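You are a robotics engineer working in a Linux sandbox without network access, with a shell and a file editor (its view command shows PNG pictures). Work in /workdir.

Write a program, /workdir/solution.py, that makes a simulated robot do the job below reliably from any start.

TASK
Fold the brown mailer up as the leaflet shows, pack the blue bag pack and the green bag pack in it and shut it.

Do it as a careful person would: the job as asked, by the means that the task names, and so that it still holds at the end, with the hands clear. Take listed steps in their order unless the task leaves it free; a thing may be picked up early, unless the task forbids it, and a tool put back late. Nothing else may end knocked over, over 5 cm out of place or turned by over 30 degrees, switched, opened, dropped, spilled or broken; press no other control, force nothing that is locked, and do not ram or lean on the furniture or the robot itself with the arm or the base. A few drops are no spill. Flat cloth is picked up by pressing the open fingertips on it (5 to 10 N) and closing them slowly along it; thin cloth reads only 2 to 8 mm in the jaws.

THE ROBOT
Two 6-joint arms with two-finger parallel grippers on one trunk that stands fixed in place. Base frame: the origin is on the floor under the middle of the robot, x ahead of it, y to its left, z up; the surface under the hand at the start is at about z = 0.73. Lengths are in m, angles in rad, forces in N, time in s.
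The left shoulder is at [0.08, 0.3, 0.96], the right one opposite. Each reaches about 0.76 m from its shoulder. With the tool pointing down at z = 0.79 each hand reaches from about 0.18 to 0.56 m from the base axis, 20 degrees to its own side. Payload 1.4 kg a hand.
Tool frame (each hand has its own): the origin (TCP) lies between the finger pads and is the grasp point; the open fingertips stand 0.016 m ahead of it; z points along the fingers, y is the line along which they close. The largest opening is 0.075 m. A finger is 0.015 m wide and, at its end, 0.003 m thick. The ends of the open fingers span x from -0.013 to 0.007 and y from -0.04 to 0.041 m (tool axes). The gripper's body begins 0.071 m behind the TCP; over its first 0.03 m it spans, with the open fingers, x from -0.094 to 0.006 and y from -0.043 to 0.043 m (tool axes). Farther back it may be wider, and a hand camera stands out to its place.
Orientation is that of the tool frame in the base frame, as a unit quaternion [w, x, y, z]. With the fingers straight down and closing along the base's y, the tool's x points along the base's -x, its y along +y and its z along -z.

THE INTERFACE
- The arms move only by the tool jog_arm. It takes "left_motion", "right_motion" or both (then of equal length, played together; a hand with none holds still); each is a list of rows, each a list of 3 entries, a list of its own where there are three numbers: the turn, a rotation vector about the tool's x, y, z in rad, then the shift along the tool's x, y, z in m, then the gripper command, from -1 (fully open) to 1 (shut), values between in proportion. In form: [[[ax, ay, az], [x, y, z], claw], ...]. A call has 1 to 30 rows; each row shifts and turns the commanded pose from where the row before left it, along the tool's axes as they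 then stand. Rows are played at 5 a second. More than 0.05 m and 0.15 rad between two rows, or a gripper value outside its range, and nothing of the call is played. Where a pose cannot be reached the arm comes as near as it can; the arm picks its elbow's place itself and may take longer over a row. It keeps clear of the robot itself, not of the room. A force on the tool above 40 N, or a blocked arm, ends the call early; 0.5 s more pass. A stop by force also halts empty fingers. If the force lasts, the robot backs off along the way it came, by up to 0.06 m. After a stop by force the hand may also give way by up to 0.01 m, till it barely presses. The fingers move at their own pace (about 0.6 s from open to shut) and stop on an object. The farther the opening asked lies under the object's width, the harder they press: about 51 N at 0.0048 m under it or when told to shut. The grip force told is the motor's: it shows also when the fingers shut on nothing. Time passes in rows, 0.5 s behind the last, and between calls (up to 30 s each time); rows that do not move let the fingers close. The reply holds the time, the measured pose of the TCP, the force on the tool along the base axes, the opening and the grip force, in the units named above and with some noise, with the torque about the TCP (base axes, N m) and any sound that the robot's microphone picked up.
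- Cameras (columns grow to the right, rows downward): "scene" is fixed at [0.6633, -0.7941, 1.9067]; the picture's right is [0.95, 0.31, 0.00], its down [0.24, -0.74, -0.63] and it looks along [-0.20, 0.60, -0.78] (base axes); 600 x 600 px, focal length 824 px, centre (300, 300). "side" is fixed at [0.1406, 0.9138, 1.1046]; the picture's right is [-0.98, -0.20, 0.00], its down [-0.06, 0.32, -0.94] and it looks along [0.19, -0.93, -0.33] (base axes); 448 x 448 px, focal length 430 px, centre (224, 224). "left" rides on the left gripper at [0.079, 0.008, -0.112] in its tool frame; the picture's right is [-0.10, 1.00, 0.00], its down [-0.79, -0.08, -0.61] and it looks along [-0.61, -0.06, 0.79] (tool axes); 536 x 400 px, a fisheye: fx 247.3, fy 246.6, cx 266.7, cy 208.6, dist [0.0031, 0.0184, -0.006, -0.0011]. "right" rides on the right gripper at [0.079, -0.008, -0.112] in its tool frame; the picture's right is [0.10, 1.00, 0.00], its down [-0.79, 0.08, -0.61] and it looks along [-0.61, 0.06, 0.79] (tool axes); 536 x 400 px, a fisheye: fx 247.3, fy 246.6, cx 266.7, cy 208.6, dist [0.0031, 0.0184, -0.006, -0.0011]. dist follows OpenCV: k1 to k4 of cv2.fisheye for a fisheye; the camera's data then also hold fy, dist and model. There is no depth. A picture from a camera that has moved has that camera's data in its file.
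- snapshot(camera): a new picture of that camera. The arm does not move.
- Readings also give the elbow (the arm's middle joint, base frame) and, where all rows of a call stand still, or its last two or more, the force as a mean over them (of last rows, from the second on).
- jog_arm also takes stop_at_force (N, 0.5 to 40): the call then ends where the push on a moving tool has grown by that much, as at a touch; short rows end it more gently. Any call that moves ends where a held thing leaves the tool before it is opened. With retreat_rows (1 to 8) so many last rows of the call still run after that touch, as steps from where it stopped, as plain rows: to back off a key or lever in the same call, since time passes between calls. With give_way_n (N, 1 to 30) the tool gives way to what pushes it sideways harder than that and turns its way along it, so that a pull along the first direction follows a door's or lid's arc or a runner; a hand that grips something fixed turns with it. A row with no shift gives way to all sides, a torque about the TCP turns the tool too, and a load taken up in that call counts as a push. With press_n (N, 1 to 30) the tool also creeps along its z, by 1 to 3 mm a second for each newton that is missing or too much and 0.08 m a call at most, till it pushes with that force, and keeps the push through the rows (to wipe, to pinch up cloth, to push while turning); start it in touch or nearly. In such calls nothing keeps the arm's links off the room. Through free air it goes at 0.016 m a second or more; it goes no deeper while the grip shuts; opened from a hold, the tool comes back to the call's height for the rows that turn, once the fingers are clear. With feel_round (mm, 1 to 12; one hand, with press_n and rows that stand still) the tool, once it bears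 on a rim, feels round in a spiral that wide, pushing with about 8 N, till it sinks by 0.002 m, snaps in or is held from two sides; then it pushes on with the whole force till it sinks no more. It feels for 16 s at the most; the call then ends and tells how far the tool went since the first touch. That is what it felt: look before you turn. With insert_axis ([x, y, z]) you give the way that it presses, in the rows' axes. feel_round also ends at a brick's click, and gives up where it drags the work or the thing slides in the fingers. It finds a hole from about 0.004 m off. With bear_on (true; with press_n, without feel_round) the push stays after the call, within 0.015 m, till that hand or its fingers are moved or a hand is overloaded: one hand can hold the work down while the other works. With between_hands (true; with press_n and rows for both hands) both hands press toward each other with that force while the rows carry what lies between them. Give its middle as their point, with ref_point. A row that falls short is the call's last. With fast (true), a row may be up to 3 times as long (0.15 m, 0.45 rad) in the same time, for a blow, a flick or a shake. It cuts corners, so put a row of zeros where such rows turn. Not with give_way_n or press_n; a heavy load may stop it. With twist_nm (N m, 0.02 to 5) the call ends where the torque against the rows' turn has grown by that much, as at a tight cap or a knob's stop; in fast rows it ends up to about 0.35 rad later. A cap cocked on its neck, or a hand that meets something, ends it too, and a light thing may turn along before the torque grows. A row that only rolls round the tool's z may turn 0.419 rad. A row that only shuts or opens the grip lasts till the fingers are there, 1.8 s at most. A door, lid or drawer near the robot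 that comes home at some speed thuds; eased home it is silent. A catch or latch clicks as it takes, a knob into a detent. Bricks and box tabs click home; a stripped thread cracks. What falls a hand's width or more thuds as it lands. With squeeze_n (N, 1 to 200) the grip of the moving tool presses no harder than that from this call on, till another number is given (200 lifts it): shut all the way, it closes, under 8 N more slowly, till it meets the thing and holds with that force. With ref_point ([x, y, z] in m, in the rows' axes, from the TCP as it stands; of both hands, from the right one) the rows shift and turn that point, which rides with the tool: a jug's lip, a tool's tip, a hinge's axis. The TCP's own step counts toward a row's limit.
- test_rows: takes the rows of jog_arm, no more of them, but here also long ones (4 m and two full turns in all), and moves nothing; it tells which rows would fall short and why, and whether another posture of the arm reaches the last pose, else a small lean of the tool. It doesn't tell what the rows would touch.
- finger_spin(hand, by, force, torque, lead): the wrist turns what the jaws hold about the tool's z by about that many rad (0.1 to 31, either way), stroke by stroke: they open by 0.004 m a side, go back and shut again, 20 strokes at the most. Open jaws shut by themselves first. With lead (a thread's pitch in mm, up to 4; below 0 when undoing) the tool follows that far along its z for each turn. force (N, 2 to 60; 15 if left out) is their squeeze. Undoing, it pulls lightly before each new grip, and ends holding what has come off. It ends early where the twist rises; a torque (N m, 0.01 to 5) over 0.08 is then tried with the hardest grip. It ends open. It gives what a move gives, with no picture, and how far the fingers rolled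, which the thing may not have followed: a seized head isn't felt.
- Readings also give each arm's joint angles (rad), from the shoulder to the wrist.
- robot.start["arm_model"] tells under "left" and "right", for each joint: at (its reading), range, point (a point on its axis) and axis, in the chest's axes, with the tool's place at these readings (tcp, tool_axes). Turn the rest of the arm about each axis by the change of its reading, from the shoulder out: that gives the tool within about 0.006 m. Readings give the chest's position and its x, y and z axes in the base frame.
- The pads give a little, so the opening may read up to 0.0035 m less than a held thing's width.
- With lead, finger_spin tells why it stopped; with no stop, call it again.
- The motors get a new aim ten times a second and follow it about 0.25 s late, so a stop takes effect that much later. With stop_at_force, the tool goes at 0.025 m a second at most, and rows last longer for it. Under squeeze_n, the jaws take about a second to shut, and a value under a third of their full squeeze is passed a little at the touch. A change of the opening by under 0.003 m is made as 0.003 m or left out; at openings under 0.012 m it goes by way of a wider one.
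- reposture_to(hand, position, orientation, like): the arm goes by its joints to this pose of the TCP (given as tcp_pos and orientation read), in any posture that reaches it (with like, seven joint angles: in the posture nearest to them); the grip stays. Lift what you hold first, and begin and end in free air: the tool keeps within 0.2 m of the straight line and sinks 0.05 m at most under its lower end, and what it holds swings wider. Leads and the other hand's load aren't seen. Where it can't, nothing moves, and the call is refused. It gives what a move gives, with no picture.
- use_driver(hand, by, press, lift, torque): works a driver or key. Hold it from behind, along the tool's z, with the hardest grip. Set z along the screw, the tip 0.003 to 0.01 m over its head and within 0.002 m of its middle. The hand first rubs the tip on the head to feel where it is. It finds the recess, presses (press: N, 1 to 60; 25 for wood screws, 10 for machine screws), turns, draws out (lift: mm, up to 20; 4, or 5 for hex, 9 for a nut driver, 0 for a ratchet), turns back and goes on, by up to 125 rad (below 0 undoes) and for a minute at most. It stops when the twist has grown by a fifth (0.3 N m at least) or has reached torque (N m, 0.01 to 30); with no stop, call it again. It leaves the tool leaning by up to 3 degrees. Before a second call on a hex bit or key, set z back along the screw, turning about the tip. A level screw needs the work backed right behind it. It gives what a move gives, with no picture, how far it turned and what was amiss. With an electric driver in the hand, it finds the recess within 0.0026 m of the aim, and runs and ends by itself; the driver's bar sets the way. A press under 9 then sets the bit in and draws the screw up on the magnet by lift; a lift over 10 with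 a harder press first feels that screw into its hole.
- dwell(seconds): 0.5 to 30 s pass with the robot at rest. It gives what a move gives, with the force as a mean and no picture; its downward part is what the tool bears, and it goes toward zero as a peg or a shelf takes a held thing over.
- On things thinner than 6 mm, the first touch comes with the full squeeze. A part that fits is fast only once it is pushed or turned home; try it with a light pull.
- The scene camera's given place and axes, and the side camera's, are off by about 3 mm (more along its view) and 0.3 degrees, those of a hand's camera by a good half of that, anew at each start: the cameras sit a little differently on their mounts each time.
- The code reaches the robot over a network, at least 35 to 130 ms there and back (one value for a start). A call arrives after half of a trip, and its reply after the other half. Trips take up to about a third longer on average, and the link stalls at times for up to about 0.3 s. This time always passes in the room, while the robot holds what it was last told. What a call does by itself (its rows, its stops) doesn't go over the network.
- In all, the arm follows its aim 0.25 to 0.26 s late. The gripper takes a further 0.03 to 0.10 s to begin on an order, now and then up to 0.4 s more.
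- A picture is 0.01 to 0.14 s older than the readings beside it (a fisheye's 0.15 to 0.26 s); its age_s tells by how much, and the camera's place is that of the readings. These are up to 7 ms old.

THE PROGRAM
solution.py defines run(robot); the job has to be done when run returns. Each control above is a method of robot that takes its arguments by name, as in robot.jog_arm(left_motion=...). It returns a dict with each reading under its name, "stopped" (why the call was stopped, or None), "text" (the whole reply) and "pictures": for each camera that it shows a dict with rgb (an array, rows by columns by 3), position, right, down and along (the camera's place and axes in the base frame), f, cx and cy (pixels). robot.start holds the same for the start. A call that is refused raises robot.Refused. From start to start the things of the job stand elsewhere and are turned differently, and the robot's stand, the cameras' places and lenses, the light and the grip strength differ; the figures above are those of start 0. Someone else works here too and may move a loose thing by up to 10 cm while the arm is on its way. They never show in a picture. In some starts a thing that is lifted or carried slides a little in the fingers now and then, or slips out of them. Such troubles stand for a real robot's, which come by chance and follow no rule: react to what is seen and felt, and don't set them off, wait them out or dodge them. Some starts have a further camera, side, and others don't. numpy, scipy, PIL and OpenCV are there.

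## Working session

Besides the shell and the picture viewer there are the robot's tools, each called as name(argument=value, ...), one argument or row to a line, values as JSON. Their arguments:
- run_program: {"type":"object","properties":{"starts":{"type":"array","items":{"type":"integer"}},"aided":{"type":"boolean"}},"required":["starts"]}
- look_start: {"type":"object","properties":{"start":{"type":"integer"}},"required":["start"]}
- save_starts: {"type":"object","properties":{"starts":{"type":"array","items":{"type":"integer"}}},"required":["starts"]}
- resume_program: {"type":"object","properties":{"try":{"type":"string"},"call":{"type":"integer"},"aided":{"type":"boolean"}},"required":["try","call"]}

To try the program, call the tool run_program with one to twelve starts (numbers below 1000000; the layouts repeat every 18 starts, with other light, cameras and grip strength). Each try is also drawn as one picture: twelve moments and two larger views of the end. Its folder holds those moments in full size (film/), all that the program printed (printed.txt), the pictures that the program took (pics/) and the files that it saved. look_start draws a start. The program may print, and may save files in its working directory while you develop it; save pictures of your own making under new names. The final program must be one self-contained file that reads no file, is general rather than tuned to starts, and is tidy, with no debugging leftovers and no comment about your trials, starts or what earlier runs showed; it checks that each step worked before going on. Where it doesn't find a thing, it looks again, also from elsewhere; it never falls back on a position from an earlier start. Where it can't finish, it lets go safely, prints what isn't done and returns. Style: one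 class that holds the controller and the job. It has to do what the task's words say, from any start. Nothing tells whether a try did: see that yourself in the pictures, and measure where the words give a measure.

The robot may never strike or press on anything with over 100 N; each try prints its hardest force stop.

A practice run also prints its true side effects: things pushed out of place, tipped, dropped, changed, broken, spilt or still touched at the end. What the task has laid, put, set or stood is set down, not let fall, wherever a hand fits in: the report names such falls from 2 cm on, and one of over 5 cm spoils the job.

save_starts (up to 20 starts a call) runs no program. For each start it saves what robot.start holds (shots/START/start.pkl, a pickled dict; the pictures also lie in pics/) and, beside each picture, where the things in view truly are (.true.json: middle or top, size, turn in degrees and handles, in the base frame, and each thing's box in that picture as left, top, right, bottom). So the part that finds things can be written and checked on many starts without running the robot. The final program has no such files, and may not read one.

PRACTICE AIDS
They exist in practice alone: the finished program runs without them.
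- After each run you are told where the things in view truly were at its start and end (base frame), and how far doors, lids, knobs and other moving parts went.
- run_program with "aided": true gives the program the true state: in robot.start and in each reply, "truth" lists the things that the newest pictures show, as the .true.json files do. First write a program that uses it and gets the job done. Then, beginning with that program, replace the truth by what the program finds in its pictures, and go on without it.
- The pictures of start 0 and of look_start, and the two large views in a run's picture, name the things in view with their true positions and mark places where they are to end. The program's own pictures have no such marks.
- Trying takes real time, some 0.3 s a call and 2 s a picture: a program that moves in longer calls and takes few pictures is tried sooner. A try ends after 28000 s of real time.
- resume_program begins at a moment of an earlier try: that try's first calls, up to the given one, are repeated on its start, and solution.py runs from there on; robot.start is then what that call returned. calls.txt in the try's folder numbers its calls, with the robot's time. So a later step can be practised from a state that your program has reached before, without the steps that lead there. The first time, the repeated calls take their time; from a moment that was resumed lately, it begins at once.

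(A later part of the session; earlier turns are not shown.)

```bash
cd /workdir; cat src/2_sight.py; cat src/5_walls.py
```

```text
    # ----------------------------------------------------------------------- sight

    def picture(self, camera):
        """A picture with its camera's pose, its colours as shares of brightness, and what blocks it."""
        lens = self.robot.snapshot(camera=camera)['pictures'][camera]
        rgb = cv2.GaussianBlur(lens['rgb'].astype(np.float32), (0, 0), 0.7)
        total = rgb.sum(2) + 40
        view = SimpleNamespace(lens=lens, light=total / 3, tint=rgb / total[..., None],
                               warmth=(rgb[..., 0] - rgb[..., 2]) / total,
                               origin=(np.array(lens['position']) - [0, 0, TABLE]) * 1000,
                               axes=np.array([lens['right'], lens['down'], lens['along']]).T)
        for hand, name in NAME.items():
            if name == camera:
                p, R = self.read_pose(hand)
                q = self.read_joints(hand)
                view.arm = hand, q, self.target[hand] - q, R.T @ (lens['position'] - p), R.T @ view.axes
                view.origin, view.axes = self.camera_pose(*view.arm)
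        rays = pixel_rays(view, 4)
        ground = view.origin - rays * view.origin[2] / np.minimum(rays[..., 2:], -0.01)
        bench = (np.abs(ground[..., :2] - [450, 0]) < [250, 480]).all(-1)
        clear, bench = (cv2.resize(np.float32(mask), rgb.shape[1::-1]) > 0.6
                        for mask in (~self.blocked(view.origin, rays), bench))
        view.clear = np.float32(clear & (view.light > 30))
        table = np.percentile(np.r_[view.warmth[bench & clear], 0], 25)
        view.card = np.float32(np.clip((view.warmth - table - 0.075) / 0.025, -1, 1) * view.clear)
        view.proof = np.minimum(view.card, bench)
        return view

    def camera_pose(self, hand, q, lag, offset, axes, error=None):
        e = self.error[hand] if error is None else error
        p, R = self.sensed_pose(hand, q, lag, e)
        return (p + R @ (offset + axes @ e[12:15]) - [0, 0, TABLE]) * 1000, R @ axes @ rot(e[15:18])

    def blocked(self, origin, rays):
        """Which rays from a camera meet the arms or the robot's stand."""
        balls = np.vstack([self.balls(hand, self.read_joints(hand), self.read_width(hand)) for hand in NAME]) - [*origin, 0]
        balls.reshape(2, -1, 4)[:, -14:, 3] += 20
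        x, y, z, radius = balls[np.linalg.norm(balls[:, :3], axis=1) > balls[:, 3] + 5].T
        along = np.clip(rays @ [x, y, z], 0, None)
        hidden = (x ** 2 + y ** 2 + z ** 2 - along ** 2 < (radius + 3) ** 2).any(-1)
        for height in (50, 90, 130):
            level = origin + rays * min(height - origin[2], 0) / np.minimum(rays[..., 2:], -0.01)
            hidden |= (level[..., 0] < 175) & (np.abs(level[..., 1]) < 440)
        return hidden

    @staticmethod
    def plan_view(view, grid, image):
        """An image's values at the points of a grid, less their median; NaN where they are hidden."""
        pixels = project(view, grid)
        values, hidden = sample(image, pixels), ~(sample(view.clear, pixels) > 0.5)
        values[hidden] = np.nan
        return values if hidden.all() else values - np.nanmedian(values, axis=(0, 1))

    @staticmethod
    def card_map(views, grid):
        """Summed over the views: +1 where a point shows brown card, -1 where it does not, 0 where it is hidden."""
        return sum(np.nan_to_num(sample(view.card, project(view, grid))) for view in views)

    @staticmethod
    def rims(place, angles):
        """Points along the edges of both faces of every panel, in the base frame, and the edges' directions."""
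        turn, parts = spin(place[2]), []
        for name, (R, t) in panel_poses(angles).items():
            parts += [((points @ R.T + t) @ turn.T + [*place[:2], 0], along @ (turn @ R).T) for points, along in RIMS[name]]
        return [np.vstack(part) for part in zip(*parts)]

    def find_edges(self, view, place, angles, reach):
        """Where the outline that the mailer should show against the table is really seen."""
        points, along = self.rims(place, angles)
        cover, pixels = silhouette(view, points), project(view, points)
        scale = view.lens['f'] / np.linalg.norm(view.origin - points, axis=1, keepdims=True)
        along = project(view, points + along) - pixels
        length = np.linalg.norm(along, axis=1, keepdims=True)
        index = np.tile(np.flatnonzero(length > 0.35 * scale), 2)
        normal = along[index, ::-1] / length[index] * np.repeat([(1, -1), (-1, 1)], len(index) // 2, axis=0)
        beyond = pixels[index, None] + (normal * np.maximum(3 * scale[index], 2))[:, None] * np.array([[1], [1.6], [2.2]])
        bare = ((sample(cover, beyond) < 0.5) & (sample(view.clear, beyond) > 0.5)).all(1)
        index, normal = index[bare], normal[bare]
        apart = (pixels[index] - pixels[index, None]) @ [1, 1j] / (normal @ [1, 1j] * scale[index, 0])[:, None]
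        outdone = (np.abs(apart.imag) < 3.5) & (apart.real > 0.1) & (apart.real < 10) & (normal @ normal.T > 0.7)
        index, normal = index[~outdone.any(1)], normal[~outdone.any(1)]
        if not len(index):
            return index, normal, normal, np.zeros(0, bool)
        grain, steps = np.maximum(1.2 * scale[index], 1), np.arange(-reach - 1.5, reach + 1.6, 0.5)
        lines = pixels[index, None] + (normal * grain)[:, None] * steps[:, None]
        warmth, light = sample(view.warmth, lines), sample(view.light, lines)
        drop = np.nan_to_num(warmth[:, :-4] - warmth[:, 4:]) * (light[:, 4:] > 35)
        peak = drop[:, 1:-1].argmax(1) + 1
        before, top, after = (drop[np.arange(len(peak)), peak + i] for i in (-1, 0, 1))
        offset = steps[peak + 2] + np.clip((before - after) / np.minimum(before - 2 * top + after, -1e-6) / 4, -0.5, 0.5)
        return index, pixels[index] + normal * grain * offset[:, None], normal / grain, top > 0.03

    def fit_outline(self, scene, spread, reaches):
        """Fit the variables of `scene`, which gives views, place and angles, to the edges seen.

        Returns the variables, the share of the outline that agrees, and its length in points."""
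        x = np.zeros(len(spread))
        for reach in reaches:
            views, place, angles = scene(x)
            edges = [self.find_edges(view, place, angles, reach) for view in views]
            strong = np.concatenate([edge[3] for edge in edges])

            def misses(x):
                views, place, angles = scene(x)
                points = self.rims(place, angles)[0]
                return np.concatenate([((project(view, points[index]) - seen) * normal).sum(1)
                                       for view, (index, seen, normal, _) in zip(views, edges)])

            miss, slope = jacobian(misses, x, spread)
            prior, step = 1 + reach ** 2 / 10, np.zeros(len(x))
            for _ in range(4):
                weighted = slope.T * strong / (1 + ((miss + slope @ step) / max(0.6, reach / 5)) ** 2)
                step = -np.linalg.solve(weighted @ slope + prior * np.eye(len(x)), weighted @ miss + prior * x / spread)
            x = x + step * spread
        agree = strong & (np.abs(misses(x)) < 1.5)
        return x, agree.sum() / max(len(agree), 1), len(agree)

    def fit_place(self, views, place, angles, reaches, loose=()):
        """Refine the mailer's place, and the angles of the `loose` panels."""
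        def scene(x):
            return views, place + x[:3], {**angles, **{name: angles[name] + change for name, change in zip(loose, x[3:])}}

        x, share, count = self.fit_outline(scene, np.array([10, 10, 4] + [5] * len(loose), float), reaches)
        return (*scene(x)[1:], share, count)

    @staticmethod
    def search(grid, layers, turns):
        """Best place and turn for square patterns on their maps, and its share of the top score."""
        size = len(layers[0][1])
        best = (-np.inf,)
        for turn in turns:
            matrix = cv2.getRotationMatrix2D((size // 2, size // 2), float(turn), 1)
            scores = sum(cv2.matchTemplate(np.float32(image), cv2.warpAffine(np.float32(pattern), matrix, (size, size)),
                                           cv2.TM_CCORR) for image, pattern in layers)
            _, score, _, (column, row) = cv2.minMaxLoc(scores)
            best = max(best, (score, *grid[row + size // 2, column + size // 2, :2], turn))
        return np.array(best[1:], float), best[0] / sum(np.abs(pattern).sum() for _, pattern in layers)

    def search_flat(self, views):
        """The place at which the flat blank best covers the card seen in the views."""
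        grid, patch = plan_grid(6, -150, 1050, 600), plan_grid(6, -300, 301, 300)
        card = self.card_map(views, grid)
        return self.search(grid, [(card, flat_shape(patch) * 2.0 - flat_shape(patch, 30))], range(-180, 180, 4))[0]

    def search_near(self, views):
        """The place, within a push of the known one, at which the mailer best lies on the card seen."""
        points = np.vstack([(rim_points(PANELS[name][3], inset=5)[0] @ R.T + t)[::4]
                            for name, (R, t) in panel_poses(self.angle).items()])
        shifts = plan_grid(8, -144, 145, 144).reshape(-1, 1, 3) + [*self.place[:2], 0]
        best = (-np.inf,)
        for turn in self.place[2] + np.arange(-60, 61, 5):
            cards = [self.card_map([view], shifts + points @ spin(turn).T) for view in views]
            scores = sum(np.minimum(card, 3 * card).sum(1) for card in cards)
            best = max(best, (scores.max(), *shifts[scores.argmax(), 0, :2], turn))
        return np.array(best[1:])

    def search_fold(self, views, place, angles, name, most):
        """The folds at which a panel best explains the card seen; where several do, the nearest to the known ones.

        Only against the table does a brown pixel prove card: the room behind it may be brown too."""
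        def score(folds):
            rims = self.rims(place, {**angles, **folds})[0]
            area = sum((silhouette(view, rims) * view.proof).sum() *
                       (np.linalg.norm(view.origin - rims[0]) / view.lens['f']) ** 2 for view in views)
            return area - 12 * min(abs(folds[name] - angles[name]), 27)

        if name[0] == 'outer':
            return max((side_folds(name[1], state) for state in SIDE_STATES), key=score)
        return max(({name: angle} for angle in (angles[name], *range(0, most + 4, 8))), key=score)

    def search_pack(self, name, view, near=None, top=17, half=27.5):
        """A pack's place and how well it matches: a coloured band between two white ends."""
        if near is None:
            step, grid, turns = 4, plan_grid(4, 80, 850, 680, top - 4), range(0, 180, 6)
        else:
            step, turns = 1.5, near[2] + np.arange(-20, 21, 2)
            grid = plan_grid(step, -130, 130, 130, top) + [*near[:2], 0]
        strength = self.plan_view(view, grid, view.tint) @ PACK_TINT[name]
        least = max(0.035, 0.55 * np.percentile(np.nan_to_num(strength), 98))
        colour = np.nan_to_num(np.clip((strength - least) / 0.015, -1, 1))
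        white = np.nan_to_num(np.clip(self.plan_view(view, grid, np.log(view.light)) / 0.3, -1, 1))
        x, y, _ = np.abs(np.moveaxis(plan_grid(step, -72, 73, 72), -1, 0))
        band, ring, ends = (x < 38) & (y < half), (x < 46) & (y < half + 7.5), (x > 40) & (x < 56) & (y < half - 1.5)
        return self.search(grid, [(colour, band * 2.0 - ring), (white, ends * 0.7)], turns)

    def fit_camera(self, view, reaches):
        """The view as it must have been taken for the mailer to lie at its known place."""
        def scene(x):
            turn, moved = rot(x[3:] * DEG), SimpleNamespace(**vars(view))
            moved.origin, moved.axes = view.origin + x[:3], turn @ view.axes
            return [moved], self.place, self.angle

        x, share, count = self.fit_outline(scene, np.array([15, 15, 10, 4, 4, 4.0]), reaches)
        return scene(x)[0][0], share, count

    def look(self, unknown=()):
        """Measure where the mailer is and how its loose panels stand.

        `unknown` names further panels, each with the fold up to which it may have come."""
        loose = list(dict.fromkeys([*unknown, *self.loose]))

        def fits(place):
            angles = dict(self.angle)
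            rough = self.fit_place(views, place, angles, (14, 10, 7))[0]
            for name in unknown:
                angles.update(self.search_fold(views, rough, angles, name, unknown[name]))
            starts = [{**angles, name: angles[name] + change} for name in loose[:2] for change in (-7, 7)]
            return [self.fit_place(views, place, start, (14, 10, 7, 5, 3, 2, 2), loose) for start in [angles] + starts]

        hands = [hand for hand in NAME if hand != self.holder]
        for ahead in (310, 400, 250):
            self.park(*hands, ahead=ahead)
            views = [self.picture(camera) for camera in ['scene'] + [NAME[hand] for hand in hands]]
            found = fits(self.place)
            if max(fit[2] for fit in found) < 0.75:
                found += fits(self.search_near(views))
            best = max(fit[2] for fit in found)
            place, angles, share, count = next(fit for fit in found if fit[2] > best - 0.03)
            self.report('look', place, angles, share, count, unknown)
            if share > 0.42 and count > 60:
                self.place, self.angle = place, angles
                return
        raise Trouble('the mailer is not seen')

    # -------------------------------------------------------- front and back walls

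    def on_wall(self, crease, along, radius, slope, lean, width=0, press=0, moment=0, bend=0, **more):
        """Jaws on a wall whose crease lies at X = crease and which rises at `slope` from -X, or on its ear, bent by `bend`.

        `press` keeps the crease on the table while `moment` bends the wall over the base."""
        up = np.array([-np.cos(slope * DEG), 0, np.sin(slope * DEG)])
        ear = rot(up * bend * DEG)
        through = (crease - np.sign(crease) * 1000 * moment / max(press, 1), np.clip(along, -75, 75), 0)
        return self.leg((crease, 90, 1.5) + radius * up + (along - 90) * ear[:, 1], ear @ attitude(-90, 90 - slope, -lean),
                        width, push=(0, 0, -press), at=through, **more)

    def check_grip(self, hand, what):
        self.trace('grip ' + what, hand)
        if not 1 < self.read_width(hand) < 9:
            raise Trouble(f'the {what} is not in the jaws')

    def take_front_wall(self, hand, along):
        def jaws(radius, width, **more):
            return self.on_wall(-54, along + (radius - 32) * np.tan(30 * DEG), radius, self.angle['front'], 30, width, **more)

        self.go({hand: dict(jaws(110, 56), swing=True)})
        self.go({hand: [jaws(75, 56), jaws(48, 56 if self.angle['front'] > 60 else 36, pace=10), jaws(44, 30, rows=2),
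                        jaws(32, 26, pace=7), jaws(32, 0, rows=4)]})
        self.check_grip(hand, 'front wall')
        self.holder, self.held_place = hand, self.place

    def slide(self, hand, grip, place, lift=0):
        """Slide the mailer to `place`; `grip` gives the holding hand's leg for a lift and a place."""
        change = np.subtract(place, self.held_place)
        count = int(max(np.hypot(*change[:2]) / 30, abs(change[2]) / 8)) + 1
        self.go({hand: [grip(lift, place=self.held_place + change * i / count) for i in range(count + 1)] +
                       [grip(0, place=place, rows=2)]})
        self.place = self.held_place = np.array(place, float)

    def carry(self, along, slope, place, lift=4):
        """Slide the mailer to `place` by its front wall."""
        self.slide(self.holder, lambda up, **more: self.on_wall(-54, along, 32 + up, slope, 30, **more), place, lift)

    def start_front_wall(self):
        """One hand pinches the flat wall's edge up a little, the other slips under and folds it."""
        self.align_blank()
        lifter, folder = self.mirror, -self.mirror
        inset, tilt = ((-42, 3.5), (-42, 3.5), (-43.5, 3), (-40.5, 4), (-42, 2))[self.attempt]

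        def lift(roll, width, push=(0, 0, 0), height=6, rows=3):
            return self.leg((inset, 45, height), (-90, roll, -12), width, fingertip(1, max(width, 70)), push, rows=rows)

        def wedge(x, height=3.5, **more):
            return self.leg((x, -66, height), (-90, 66, 0), 26, fingertip(-1, 24), **more)

        def fold(slope, lift=0, width=0, **more):
            return self.on_wall(-54, -66, 41 + lift, slope, 0, width, **more)

        self.go({lifter: dict(lift(tilt, 75, height=70, rows=None), swing=True), folder: dict(wedge(-150, 70), swing=True)})
        self.go({lifter: [lift(tilt, 75, height=20), lift(tilt, 75, rows=4)],
                 folder: [wedge(-140, 22, rows=3), wedge(-135, 12, rows=3)]})
        self.go({lifter: lift(tilt, 75, (0, 0, -17), rows=4)})
        self.go({lifter: lift(tilt, 54, (2, 0, -17), rows=5)}, squeeze_n=7)
        self.go({lifter: lift(-6, 54, (2, 0, -17), rows=5)})
        self.trace('pinch', lifter)
        if self.read_width(lifter) < 54.8:
            raise Trouble('the edge of the front wall is not pinched')
        self.go({lifter: lift(-8, 54, (2, 0, -17), rows=1), folder: wedge(-130, push=(0, 0, -2), rows=4)})
        self.go({folder: wedge(-93, push=(1.8, 0, -2), rows=5)})
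        self.trace('wedge', folder)
        self.go({folder: self.leg((-92.5, -66, 15.5), (-90, 66, 0), 0, rows=4)}, rest=2)
        self.check_grip(folder, 'front wall')
        self.go({folder: fold(28, press=6, moment=0.35, rows=3)})
        self.go({lifter: [lift(-6, 75), lift(-15, 75, height=70, rows=None), self.aside(lifter)]}, squeeze_n=200)
        self.go({folder: [fold(slope, press=7, moment=0.35) for slope in (45, 60, 75, 90)]})
        self.wait(8)
        self.go({folder: [fold(70, press=4, moment=0.2), fold(50)]})
        self.held_place = self.place
        self.slide(folder, lambda up, **more: fold(50, up, **more), (self.depth, -self.mirror * 30, self.mirror * 90), 4)
        self.go({folder: [fold(50, 0, 24, rows=3), fold(50, 59, 24)]})

    def turn_blank(self, y, turn):
        """Hold the front wall from the side away from the lid, and slide the mailer round."""
        if not self.holder:
            self.take_front_wall(-self.mirror, -25)
        self.carry(-25, self.angle['front'], (self.depth, self.mirror * y, self.mirror * turn))

    def start_back_wall(self):
        """One hand keeps the back wall flat while the other swings the base up by the front wall."""
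        def swung(angle, pull=4.0):
            a, slope = angle * DEG, 50 + angle * 0.6
            hinge = np.array([54 - 108 * np.cos(a), -25, 1.5 + 108 * np.sin(a)])
            point = hinge + 32 * np.array([-np.cos(slope * DEG), 0, np.sin(slope * DEG)])
            return self.leg(point, (-90, 90 - slope, -30), 0, push=pull * np.array([np.sin(a), 0, np.cos(a)]), at=hinge)

        def press(back, force=0, **more):
            return self.leg((70 + 0.65 * back, -20, 4 + back), (-90, -33, 0), 0, push=(0, 0, -force), **more)

        self.turn_blank(-70, 103)
        holder, presser = self.holder, -self.holder
        self.go({presser: [dict(press(80), swing=True), press(15), press(0, rows=3), press(0, 18, rows=5)]})
        self.go({holder: [swung(angle) for angle in range(10, 81, 10)]})
        self.wait(25)
        self.trace('swung', holder, presser)
        self.go({holder: [swung(angle, (angle - 40) / 10) for angle in range(70, 39, -10)]})
        self.go({presser: [press(0, rows=3), press(80), self.aside(presser)]})
        self.go({holder: [swung(angle, 0) for angle in range(30, -1, -10)]})
        self.check_grip(holder, 'front wall')

    def stand_front_wall(self):
        """Bend the front wall far over the base, so that it springs back to upright."""
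        def fold(slope, press):
            return self.on_wall(-54, -25, 32, slope, 30, press=press, moment=press * 0.055)

        if not self.holder:
            self.turn_blank(-70, 103)
        self.go({self.holder: [fold(slope, 8) for slope in range(67, 148, 10)]})
        self.wait(25)
        self.go({self.holder: [fold(135, 6), fold(120, 4), fold(105, 2), fold(90, 0)]})
        self.check_grip(self.holder, 'front wall')
        self.angle['front'] = 87
        self.turn_blank(-100, 40)
        self.look()

    def stand_back_wall(self):
        """Do the same with the back wall, holding it by an ear."""
        folder = self.mirror

        def fold(angle, width=0, back=0, press=0, **more):
            return self.on_wall(54, 121 + back * np.sin(56 * DEG), 34 + back * np.cos(56 * DEG), 180 - angle, 56,
                                width, press, press * 0.055, np.interp(angle, (115, 155), (0, -24)), **more)

        if not self.holder and self.angle['back'] < 65:
            self.turn_blank(-100, 40)
            self.look()
        start = self.angle['back']
        self.go({folder: [dict(fold(start, 50, 110), swing=True), fold(start, 50, 50), fold(start, 40, pace=10),
                          fold(start, rows=5)]})
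        self.check_grip(folder, 'back ear')
        if self.holder:
            self.go({self.holder: [self.on_wall(-54, along, radius, 70, 30, width, rows=4, place=self.held_place)
                                   for along, radius, width in ((-25, 32, 0), (-25, 32, 30), (10, 95, 30))] +
                                  [self.aside(self.holder)]})
        self.angle['front'] = 81
        self.holder, self.held_place = None, self.place
        self.go({folder: [fold(angle, press=8) for angle in (55, 65, 75)]})
        self.slide(folder, lambda _, **more: fold(72, **more), (min(self.depth, 430), -folder * 130, 0))
        self.go({folder: [fold(angle, press=8) for angle in range(89, 160, 10)]})
        self.wait(25)
        self.snap('scene')
        self.trace('over', folder)
        self.go({folder: [fold(145, press=7), fold(131, press=5), fold(117, press=3), fold(103, press=1), fold(89)]})
        self.slide(folder, lambda _, **more: fold(89, **more), (430, 0, 0))
        self.go({folder: [fold(89, 30, rows=4), fold(89, 30, 70)]})
```

```bash
cd /workdir; cat src/6_sides.py src/7_lid.py src/9_tail.py
```

```text
    # --------------------------------------------------------- ears and side walls

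    def front_grip(self, tip=0, press=14, lean=0):
        """The holder's leg, with the mailer tipped toward the holder's side or the front wall leaning out."""
        turn, pivot = rot([-tip * DEG, 0, 0]), np.array([0, 93, 0])
        point = pivot + turn @ ((-54 - 32 * np.sin(lean * DEG), 48, 33.5) - pivot)
        return self.leg(point, turn @ attitude(-90, lean, -30), 0, push=(0, 0, -press),
                        at=(-54, 93 if tip else 35, 0), rows=4, place=self.held_place, mirror=self.holder)

    def take_box(self, hand):
        """Have a hand grip the upright front wall on its own side."""
        if self.holder != hand:
            if self.place[2] * hand < -20:
                self.turn_box(-hand, 0, 0)
            if self.holder:
                self.release_box()
                self.look()
            self.mirror = hand
            self.go({hand: dict(self.on_wall(-80, 130, 140, 88, 25, 44), swing=True)})
            self.take_front_wall(hand, 48)
            self.angle['front'] = 89
        self.mirror = hand

    def release_box(self):
        def jaws(crease, along, radius, width, **more):
            return self.on_wall(crease, along, radius, 89, 30, width, place=self.held_place, mirror=hand, **more)

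        hand, self.holder = self.holder, None
        self.go({hand: [jaws(-54, 48, 32, 0, rows=3), jaws(-54, 48, 32, 30, rows=4), jaws(-54, 70, 100, 30)]})
        if self.place[2] * hand > 30:
            self.go({hand: [self.free((275, hand * y, 170), (-hand * 90,)) for y in (-40, 120)]})
        else:
            self.go({hand: jaws(-80, 130, 140, 30)})

    def hold_box(self, hand, ahead=430):
        """Have a hand keep the mailer pressed on the table, square to the robot, for the other to work on."""
        if self.holder != hand:
            self.take_box(hand)
            self.carry(48, 90, (ahead, 0, 0), lift=2)
            self.go({hand: self.front_grip()})
            self.look()
        self.mirror = -hand

    def turn_box(self, hand, y, turn):
        """Turn the mailer so that its lid stands out of a wrist's way, and let go of it."""
        if self.holder or (np.abs(self.place - (440, hand * y, hand * turn)) > (25, 50, 12)).any():
            self.take_box(hand)
            self.carry(48, 90, (440, hand * y, hand * turn), lift=2)
            self.release_box()
            self.look()

    def fold_ear(self, hand, end):
        """Sweep an ear (end -1 front, +1 back) far inward with the shut fingertips."""
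        reach, level, pitch = (34, 23, 30) if end > 0 else (31, 18, 24)

        def sweep(angle, clear=4, radius=reach, height=level, force=0, **more):
            a = angle * DEG
            along, outward = np.array([-end * np.sin(a), np.cos(a), 0]), np.array([end * np.cos(a), np.sin(a), 0])
            point = np.array([end * 55, 90, height]) + radius * along + clear * outward
            roll = np.interp(angle, (10, 110), (0, -30)) if end > 0 else 0
            return self.leg(point, (86, roll, pitch), 0, push=-force * outward, **more)

        self.hold_box(-hand)
        room = 34 + 45 / np.tan(self.angle['back'] * DEG) * (end > 0)
        self.go({hand: [dict(sweep(0, room, 80, 90), swing=True), sweep(0, room, 45, 30), sweep(0, room - 8), sweep(0, 14)]})
        arc = [sweep(angle, force=1.2 + 0.6 * self.attempt) for angle in np.linspace(10, 142 + 6 * end, 11)]
        self.go({hand: arc}, rest=2)
        self.trace(f'ear {self.distance(hand, arc[-1]):.1f}', hand)
        if self.distance(hand, arc[-1]) > 17:
            raise Trouble('the ear does not give way')
        self.wait(25)
        self.go({hand: [sweep(120), sweep(90), sweep(90, 50, height=40), sweep(90, 90, height=90)]})

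    def nudge_back_wall(self, hand):
        """Push the back wall upright from behind, reaching in under the lid's wing."""
        def finger(x, out=0, **more):
            return self.leg((x, 74 + out, 30 + out / 2), (0, -67, -15), 0, **more)

        self.go({hand: [dict(finger(70, 110), swing=True), finger(88, 40), finger(88),
                        finger(57, push=(-1.5, 0, 0), pace=6)]}, rest=2)
        self.trace('nudged', hand)
        self.go({hand: [finger(75, rows=3), finger(65, 110)]})
        self.angle['back'] = 88
        self.look()

    def roll_side(self, hand):
        """Lift a side flap by its edge, stand it up, roll it over the ears and seat it.

        The front wall has to lean out a little meanwhile, or the side's top comes to rest on it."""
        def finger(y, z, roll, pitch, width, force=(0, 0), **more):
            return self.leg((-10, y, z), (0, roll, pitch), width, fingertip(-1, width), push=(0, *force), **more)

        def lift(angle, force=1.0, **more):
            c, s = np.cos(angle * DEG), np.sin(angle * DEG)
            return finger(93 + 100 * c, 100 * s, np.interp(angle, (45, 90), (-45, -10)), np.interp(angle, (10, 60), (0, -36)),
                          np.interp(angle, (60, 90), (0, 20)), (-force * s, force * c), **more)

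        def over(angle, radius=40, **more):
            c, s = np.cos(angle * DEG), np.sin(angle * DEG)
            y = 89 - radius * s + 2 * c
            width = np.clip(np.interp(angle, (90, 135), (108, 97)) - y, 12, 62)
            return finger(y, 60 + radius * c + 2 * s, np.interp(angle, (90, 160), (-10, 0)), -36, width,
                          (-2.5 * c, -2.5 * s), **more)

        def astride(angle, force=1.5):
            c, s = np.cos(angle * DEG), np.sin(angle * DEG)
            return self.leg((-10, 93 + 42 * c + 3 * s, 42 * s), (0, max(angle - 112, -62), np.interp(angle, (40, 90), (-10, -36))),
                            66, fingertip(1, 66), push=(0, -force * s, force * c), pace=10)

        self.hold_box(-hand)
        for _ in range(2):
            if self.angle['back'] < 86:
                self.nudge_back_wall(hand)
        if self.angle['outer', hand] > 72:
            self.go({hand: [dict(finger(150, 130, 0, -36, 38), swing=True), finger(72, 90, 0, -36, 38)]})
            return self.seat_side(hand)
        if self.angle['top', hand] + self.angle['inner', hand] > 60 and self.angle['outer', hand] > 30:
            self.go({hand: [dict(finger(150, 130, -62, -10, 66), swing=True), finger(150, 85, -62, -10, 66)] +
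                           [astride(angle) for angle in (35, 50, 65, 78, 90)], -hand: self.front_grip(lean=LEAN)})
            self.snap(NAME[hand])
            self.trace('astride', hand)
        else:
            self.go({-hand: [self.front_grip(0, 2), self.front_grip(9, 2)],
                     hand: [dict(finger(260, 70, -45, 0, 0), swing=True), finger(245, 12, -45, 0, 0)]})
            self.go({hand: lift(6, 0, pace=10)})
            self.go({-hand: self.front_grip(lean=LEAN), hand: lift(14, rows=4)})
            self.trace('under', hand)
            self.go({hand: [lift(angle) for angle in (25, 35, 45, 55, 67, 80, 92)] + [over(20)]})
            self.trace('up', hand)
            self.go({hand: [over(angle, pace=10) for angle in (35, 50, 65, 80, 95)]})
        self.go({hand: [over(angle, pace=10) for angle in (110, 125, 140, 155, 170)]})
        self.snap(NAME[hand])
        self.trace('over', hand)
        self.seat_side(hand)

    def seat_side(self, hand):
        """Squeeze the rolled side flat low down, then stroke it downward till its two tabs click."""
        def jaws(height, width, press=0, **more):
            return self.leg((-10, 96, height), (0, 0, -36), width, fingertip(1, max(width, 10)), (0, 0, -press), **more)

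        self.go({hand: [jaws(28, 38, rows=4), jaws(16, 38, rows=6), jaws(18, 0, rows=7)], -hand: self.front_grip(lean=LEAN)},
                squeeze_n=200)
        self.trace('squeezed', hand)
        if not 5 < self.read_width(hand) < 17:
            raise Trouble('the rolled side is not in the jaws')
        stroke, squeeze = [jaws(18, 0, rows=2), jaws(10, 0, 15.5, rows=8), jaws(10, 0, 15.5, rows=2)], 8
        for lean in LEAN + np.array([0, 1, -1, 2, 0]):
            with suppress(Trouble):
                self.go({hand: stroke}, squeeze_n=squeeze)
            self.snap(NAME[hand])
            self.trace('stroked', hand)
            self.go({hand: jaws(14, 0, rows=4), -hand: self.front_grip(lean=lean * (self.clicks < 2))})
            if self.clicks >= 2:
                self.angle.update(side_folds(hand, SEATED))
                self.go({hand: [jaws(16, 28, rows=4), self.leg((-50, 91, 90), (0, 0, -36), 28)]}, squeeze_n=200)
                return
            stroke, squeeze = [jaws(10, 0, 17, rows=10), jaws(10, 0, 17, rows=15)], 14
            self.go({hand: [jaws(14, 16, rows=3), jaws(24, 16, rows=3), jaws(24, 0, rows=8)]}, squeeze_n=squeeze)
        raise Trouble('the tabs do not click')

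    # ------------------------------------------------------------- packing and lid

    def stow_pack(self, name, level):
        """Lay a pack lengthwise in the middle of the mailer, on `level` packs that are in it already."""
        hand = LEFT if self.packs[name][1] > 0 else RIGHT
        top, turn = 20 + 17 * level, (0, 0, -20)

        def inside(x, y, z, width=None, **more):
            return self.leg((x, y, z), (-90, 0, turn[2]), width, **more)

        def locate():
            self.go({hand: inside(-10, 0, 90, 61)}, rest=4)
            place, score = self.search_pack(name, self.picture(NAME[hand]), self.place + [0, 0, 90], top)
            self.report('inside', name, place, score)
            offset = self.frame()[0].T @ [*(place - self.place)[:2], top]
            return offset if score > 0.55 and (np.abs(offset[:2]) < (35, 45)).all() else None

        def lay(y):
            self.go({hand: [inside(-4, y, top + 5, pace=10), inside(-4, y, top - 11, pace=8)]}, rest=2)
            self.go({hand: [inside(-4, y, top - 11, 61, rows=4), inside(-4, y, 50, pace=8)]}, squeeze_n=200)

        self.turn_box(hand, 40, 50)
        self.mirror, offset = hand, None
        if self.attempt:
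            self.go({hand: dict(inside(-40, 200, 130), swing=True)})
            offset = locate()
            self.go({hand: inside(-40, 200, 130)})
        if offset is None:
            point, turn, middle = self.grip_pack(name, hand, self.find_pack(name, hand) if self.attempt else self.packs[name])
            self.go({hand: [self.spot(point + [0, 0, 20], turn), inside(150, 230, 40), inside(-8, 210, 80), inside(-8, middle, 80)]})
            self.trace('above', hand)
            if self.read_width(hand) < 45:
                raise Trouble(f'the {name} pack has slipped from the jaws')
            lay(middle)
        for _ in range(4):
            offset = locate()
            if offset is None:
                break
            if abs(offset[1]) < 8:
                self.go({hand: inside(-40, 200, 130)})
                self.look()
                return
            x, y = np.clip(offset[0], -12, 8), offset[1]
            self.go({hand: [inside(x, y, 55, 65), inside(x, y, top - 11, pace=7)]}, rest=1)
            self.go({hand: inside(x, y, top - 11, 0, rows=7)}, squeeze_n=10)
            self.trace('again', hand)
            self.go({hand: inside(x, y, top + 5, pace=8)})
            lay(0)
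        raise Trouble(f'the {name} pack is not seen in the middle of the mailer')

    def panel_point(self, name, point, **folds):
        R, t = panel_poses({**self.angle, **folds})[name]
        return R @ point + t

    def fold_wing(self, hand):
        """Sweep a wing forward with one finger, then squeeze it toward the lid with the other behind.

        The lid gives way to the push, so the finger's arc is centred ahead of it at first."""
        def finger(y, ahead, width, force=(0, 0), turn=None, **more):
            point = self.panel_point('lid', (165, y, ahead))
            return self.leg(point, (turn or heel, 0, 43), width, fingertip(1, width), push=(*force, 0), **more)

        def comfort(turn):
            corners = (190, -25, 65), (125, -25, 65), (115, 37, 65), (45, 5, 0), (170, 40, 65)
            return min(0.1, *(self.slack(hand, self.posture(hand, finger(*corner, turn=turn))) for corner in corners))

        def sweep(angle, force=0, clear=3, **more):
            c, s, radius = np.cos(angle * DEG), np.sin(angle * DEG), np.interp(angle, (60, 90), (43, 40))
            ahead = radius * s - clear * c + np.interp(angle, (0, 25, 55, 90), (0, 10, 8, 0))
            width = np.clip(ahead + np.interp(angle, (100, 135), (25, 6)), 14, 70) if angle > 90 else 65
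            return finger(82 + radius * c + clear * s, ahead, width, (-force * c, -force * s), **more)

        self.hold_box(-hand, 418)
        heel = max((88, 90, 86, 92, 84, 95, 81, 98), key=comfort)
        self.go({hand: [dict(finger(190, -25, 65), swing=True), finger(125, -25, 65)]})
        self.go({hand: [sweep(0, pace=12), sweep(15, 1.5, pace=12)]})
        push = self.insist(hand, lambda force: sweep(32, force, rows=3), 3)
        self.go({hand: [sweep(angle, np.interp(angle, (60, 120, 150), (push, 2.5, 0)), pace=12) for angle in range(45, 166, 15)] +
                       [finger(45, 5, 0, rows=4)]}, rest=2)
        self.snap(NAME[hand])
        self.trace('flat', hand)
        if not 4 < self.read_width(hand) < 12:
            raise Trouble('the wing and the lid are not in the jaws')
        self.wait(20)
        self.go({hand: [sweep(angle, rows=3) for angle in (160, 150, 135, 120, 105, 90)] +
                       [finger(125, 40, 65, pace=10), finger(170, 40, 65)]})

    def face_lid(self):
        """Stand the mailer with its front toward the right hand, as long as the lid leaves the front wall free."""
        if self.angle['lid'] < 15:
            self.turn_box(LEFT, -50, 100)
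        self.mirror = LEFT

    def crease_tuck(self):
        """Grip the tuck flap from above and bend it forward, leaning on the lid to keep the mailer down."""
        def jaws(fold, radius=32, width=0, press=0, lid=0, **more):
            point = self.panel_point('tuck', (217.4 + radius, 10 + radius * np.tan(28 * DEG), 0), lid=lid, tuck=fold)
            turn = (-90, fold + lid + self.angle['back'] - 90, -28)
            return self.leg(point, turn, width, push=(0, 0, -press), at=(20, 15, 0), **more)

        self.face_lid()
        lid, tuck = self.angle['lid'], self.angle['tuck']
        self.go({RIGHT: [dict(jaws(tuck, 100, 50, lid=lid), swing=True), jaws(tuck, 65, 50, lid=lid),
                         jaws(tuck, 32, 36, lid=lid, pace=8), jaws(tuck, lid=lid, rows=5)]})
        self.check_grip(RIGHT, 'tuck flap')
        self.go({RIGHT: [jaws(fold, press=8, lid=-fold / 10) for fold in range(5, 96, 10) if fold > tuck]})
        self.snap('scene')
        self.trace('tuck bent', RIGHT)
        self.wait(12)
        self.go({RIGHT: [jaws(80, press=4, lid=-5), jaws(65, press=2), jaws(52), jaws(52, width=30, rows=4), jaws(52, 85, 30)]})

    def on_tuck(self, lid, tuck, reach, force=(0, 0), height=0, width=50, **more):
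        """The right hand's front finger on the tuck flap, `reach` from its crease, pushing backward and down."""
        point = self.panel_point('tuck', (217.4 + reach, 0, -2.5), lid=lid, tuck=tuck) + [0, 0, height]
        return self.leg(point, (-90, min(lid / 2.6, 20), -35), width, fingertip(-1, 50), (force[0], 0, -force[1]), **more)

    def crease_lid(self):
        """Bend the lid forward by leaning on its tuck flap."""
        self.face_lid()
        lid, tuck = self.angle['lid'], self.angle['tuck']
        self.go({RIGHT: [dict(self.on_tuck(lid, tuck, 27, height=35), swing=True), self.on_tuck(lid, tuck, 27, pace=8)]})
        self.go({RIGHT: [self.on_tuck(angle, tuck + min((angle - lid) / 2, 12), 24, (0, 2), pace=10)
                         for angle in np.linspace(lid, 50, 7)[1:]]})
        self.insist(RIGHT, lambda force: self.on_tuck(56, tuck + 12, 24, (0, force), rows=3), 2)
        self.wait(12)
        self.snap('right')
        self.trace('lid bent', RIGHT)
        self.go({RIGHT: [self.on_tuck(48, tuck + 5, 24, rows=4), self.on_tuck(36, tuck, 24, width=70, rows=4),
                         self.on_tuck(30, tuck, 24, height=60, width=70)]})

    def tuck_lid(self):
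        """Push the tuck flap in over the front wall, against the other hand, and press the lid down with the rear finger."""
        def rear(x, z, roll, force=(0, 0), width=50, **more):
            return self.leg((x, 0, z), (-90, roll, -35), width, fingertip(1, 50), (force[0], 0, -force[1]), **more)

        def stop(gap, force=0, height=42, **more):
            return self.leg((58 + gap, 0, height), (-90, -66, -10), 0, push=(-force, 0, 0), **more)

        self.face_lid()
        level, most = ((44, 6.5), (41, 7.3), (46, 6), (39, 8), (43, 7))[self.attempt]
        lid, tuck = self.angle['lid'], min(self.angle['tuck'], 80)
        self.go({RIGHT: [dict(self.on_tuck(lid, tuck, 35, height=35), swing=True), self.on_tuck(lid, tuck, 35, pace=8)],
                 LEFT: [dict(stop(60, height=120), swing=True), stop(20), stop(0, pace=6)]})
        self.trace('placed', RIGHT, LEFT)
        shares = np.arange(1, 7) / 6
        push = [self.on_tuck(np.interp(share, (0, 0.6), (lid, level)), tuck + share * (114 - tuck), 35, (most * share, 1.5), rows=2)
                for share in shares]
        self.go({RIGHT: push, LEFT: [stop(0, max(most * share - 2, 0), rows=2) for share in shares]}, rest=1)
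        self.snap('right')
        for leg in [push[-1]] + [self.on_tuck(angle, 114, 35, (most, 2.5), rows=4) for angle in (54, 62, 69)]:
            self.go({RIGHT: leg})
            self.trace(f'down {self.shortfall(RIGHT, leg):.1f}', RIGHT, LEFT)
            if not -22 < self.shortfall(RIGHT, leg) < 7:
                raise Trouble('the tuck flap does not pass inside the front wall')
        self.go({RIGHT: [rear(0, 79, 16, (0, 4), rows=4), rear(-15, 83, 10, (-2, 4), rows=4), rear(-28, 82, 5, (-2, 5), rows=4),
                         rear(-28, 64, 5, (0, 7), rows=5)], LEFT: stop(0, rows=4)})
        self.wait(10)
        self.snap('right')
        self.trace('held', RIGHT, LEFT)
        self.go({RIGHT: [rear(-28, 66, 5, rows=4), rear(-35, 150, 10, width=70)], LEFT: [stop(20, rows=3), stop(60, height=120)]})

    def press_lid(self):
        """Press the lid home and keep it there till its crease has set."""
        def press(lid, force, height=0, **more):
            point = self.panel_point('lid', (195, 0, -2.5), lid=lid) + [0, 0, height]
            return self.leg(point, (-90, 10, -30), 0, push=(0, 0, -force), **more)

        lid = self.angle['lid']
        self.go({RIGHT: [dict(press(lid, 0, 50), swing=True), press(lid, 0, pace=8), press(max(lid, 80), 4, pace=6),
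                         press(92, 8 + 2 * self.attempt, pace=6)]})
        self.wait(20)
        self.trace('pressed', RIGHT)
        self.go({RIGHT: [press(90, 0, rows=4), press(90, 0, 60)]})

    # --------------------------------------------------------------------- the job

    def persist(self, step, *arguments):
        """Do a step; where it goes wrong, let go, look again and repeat it."""
        for self.attempt in range(ATTEMPTS):
            try:
                return step(*arguments)
            except Trouble as trouble:
                print(f'Setback: {trouble}.')
                self.withdraw()
                if self.attempt == ATTEMPTS - 1:
                    raise
                if self.depth:
                    self.look()

    def fold(self, expected, margin, step, *arguments, clicks=0):
        """Repeat a step till its panels are seen within `margin` degrees of the expected folds, and its tabs are heard."""
        self.clicks = 0
        for self.attempt in range(ATTEMPTS):
            try:
                step(*arguments)
                self.angle.update(expected)
            except Trouble as trouble:
                print(f'Setback: {trouble}.')
                self.withdraw()
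            self.look(expected)
            if all(self.angle[name] > angle - margin for name, angle in expected.items()) and self.clicks >= clicks:
                self.mark(step.__name__ + ''.join(map(str, arguments)))
                return
        raise Trouble(f'the panel {next(iter(expected))} does not stay folded')

    def lay_out(self):
        self.persist(self.survey)
        self.persist(self.move_pack_aside, 'blue', LEFT)
        self.persist(self.move_pack_aside, 'green', RIGHT)
        self.persist(self.align_blank)
        self.persist(self.calibrate_arms, SURVEY_TURNS)
        self.mark('ready')

    def raise_walls(self):
        self.fold({'front': 48}, 23, self.start_front_wall)
        self.fold({'back': 40}, 15, self.start_back_wall)
        self.loose = ('back',)
        self.persist(self.stand_front_wall)
        self.fold({'back': 82}, 14, self.stand_back_wall)

    def fold_ears(self):
        for hand in (LEFT, RIGHT):
            self.fold({('front ear', hand): 88}, 38, self.fold_ear, hand, -1)
            self.fold({('back ear', hand): 88}, 38, self.fold_ear, hand, 1)

    def roll_sides(self):
        for hand in (RIGHT, LEFT):
            self.fold({('outer', hand): 90}, 18, self.roll_side, hand, clicks=2)
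            self.angle.update(side_folds(hand, SEATED))
        self.angle.update(front=90, back=89)
        self.loose = ('lid',)

    def pack(self):
        self.persist(self.stow_pack, 'blue', 0)
        self.mark('blue')
        self.persist(self.stow_pack, 'green', 1)
        self.mark('green')

    def fold_flaps(self):
        for hand in (LEFT, RIGHT):
            self.fold({('wing', hand): 103}, 15, self.fold_wing, hand)
        self.fold({'tuck': 54}, 19, self.crease_tuck)
        self.angle['tuck'] = np.clip(self.angle['tuck'], 52, 56)

    def shut(self):
        self.fold({'lid': 38, 'tuck': 58}, 16, self.crease_lid)
        self.fold({'lid': 88, 'tuck': 92}, 14, self.tuck_lid)
        self.fold({'lid': 91, 'tuck': 89, ('wing', LEFT): 98, ('wing', RIGHT): 98}, 6, self.press_lid)

    def work(self):
        stages = [('lay the work out', self.lay_out), ('raise the front and back walls', self.raise_walls),
                  ('fold the ears in', self.fold_ears), ('roll the side walls over', self.roll_sides),
                  ('put the packs in', self.pack), ('fold the wings and the tuck flap', self.fold_flaps),
                  ('shut the lid', self.shut)]
        for index, (_, stage) in enumerate(stages):
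            try:
                stage()
            except Trouble as trouble:
                self.withdraw()
                print(f'Stopped, because {trouble}. Not done: ' + '; '.join(text for text, _ in stages[index:]) + '.')
                return
        print('The mailer is folded, packed and shut.')


def run(robot):
    MailerJob(robot).work()
```

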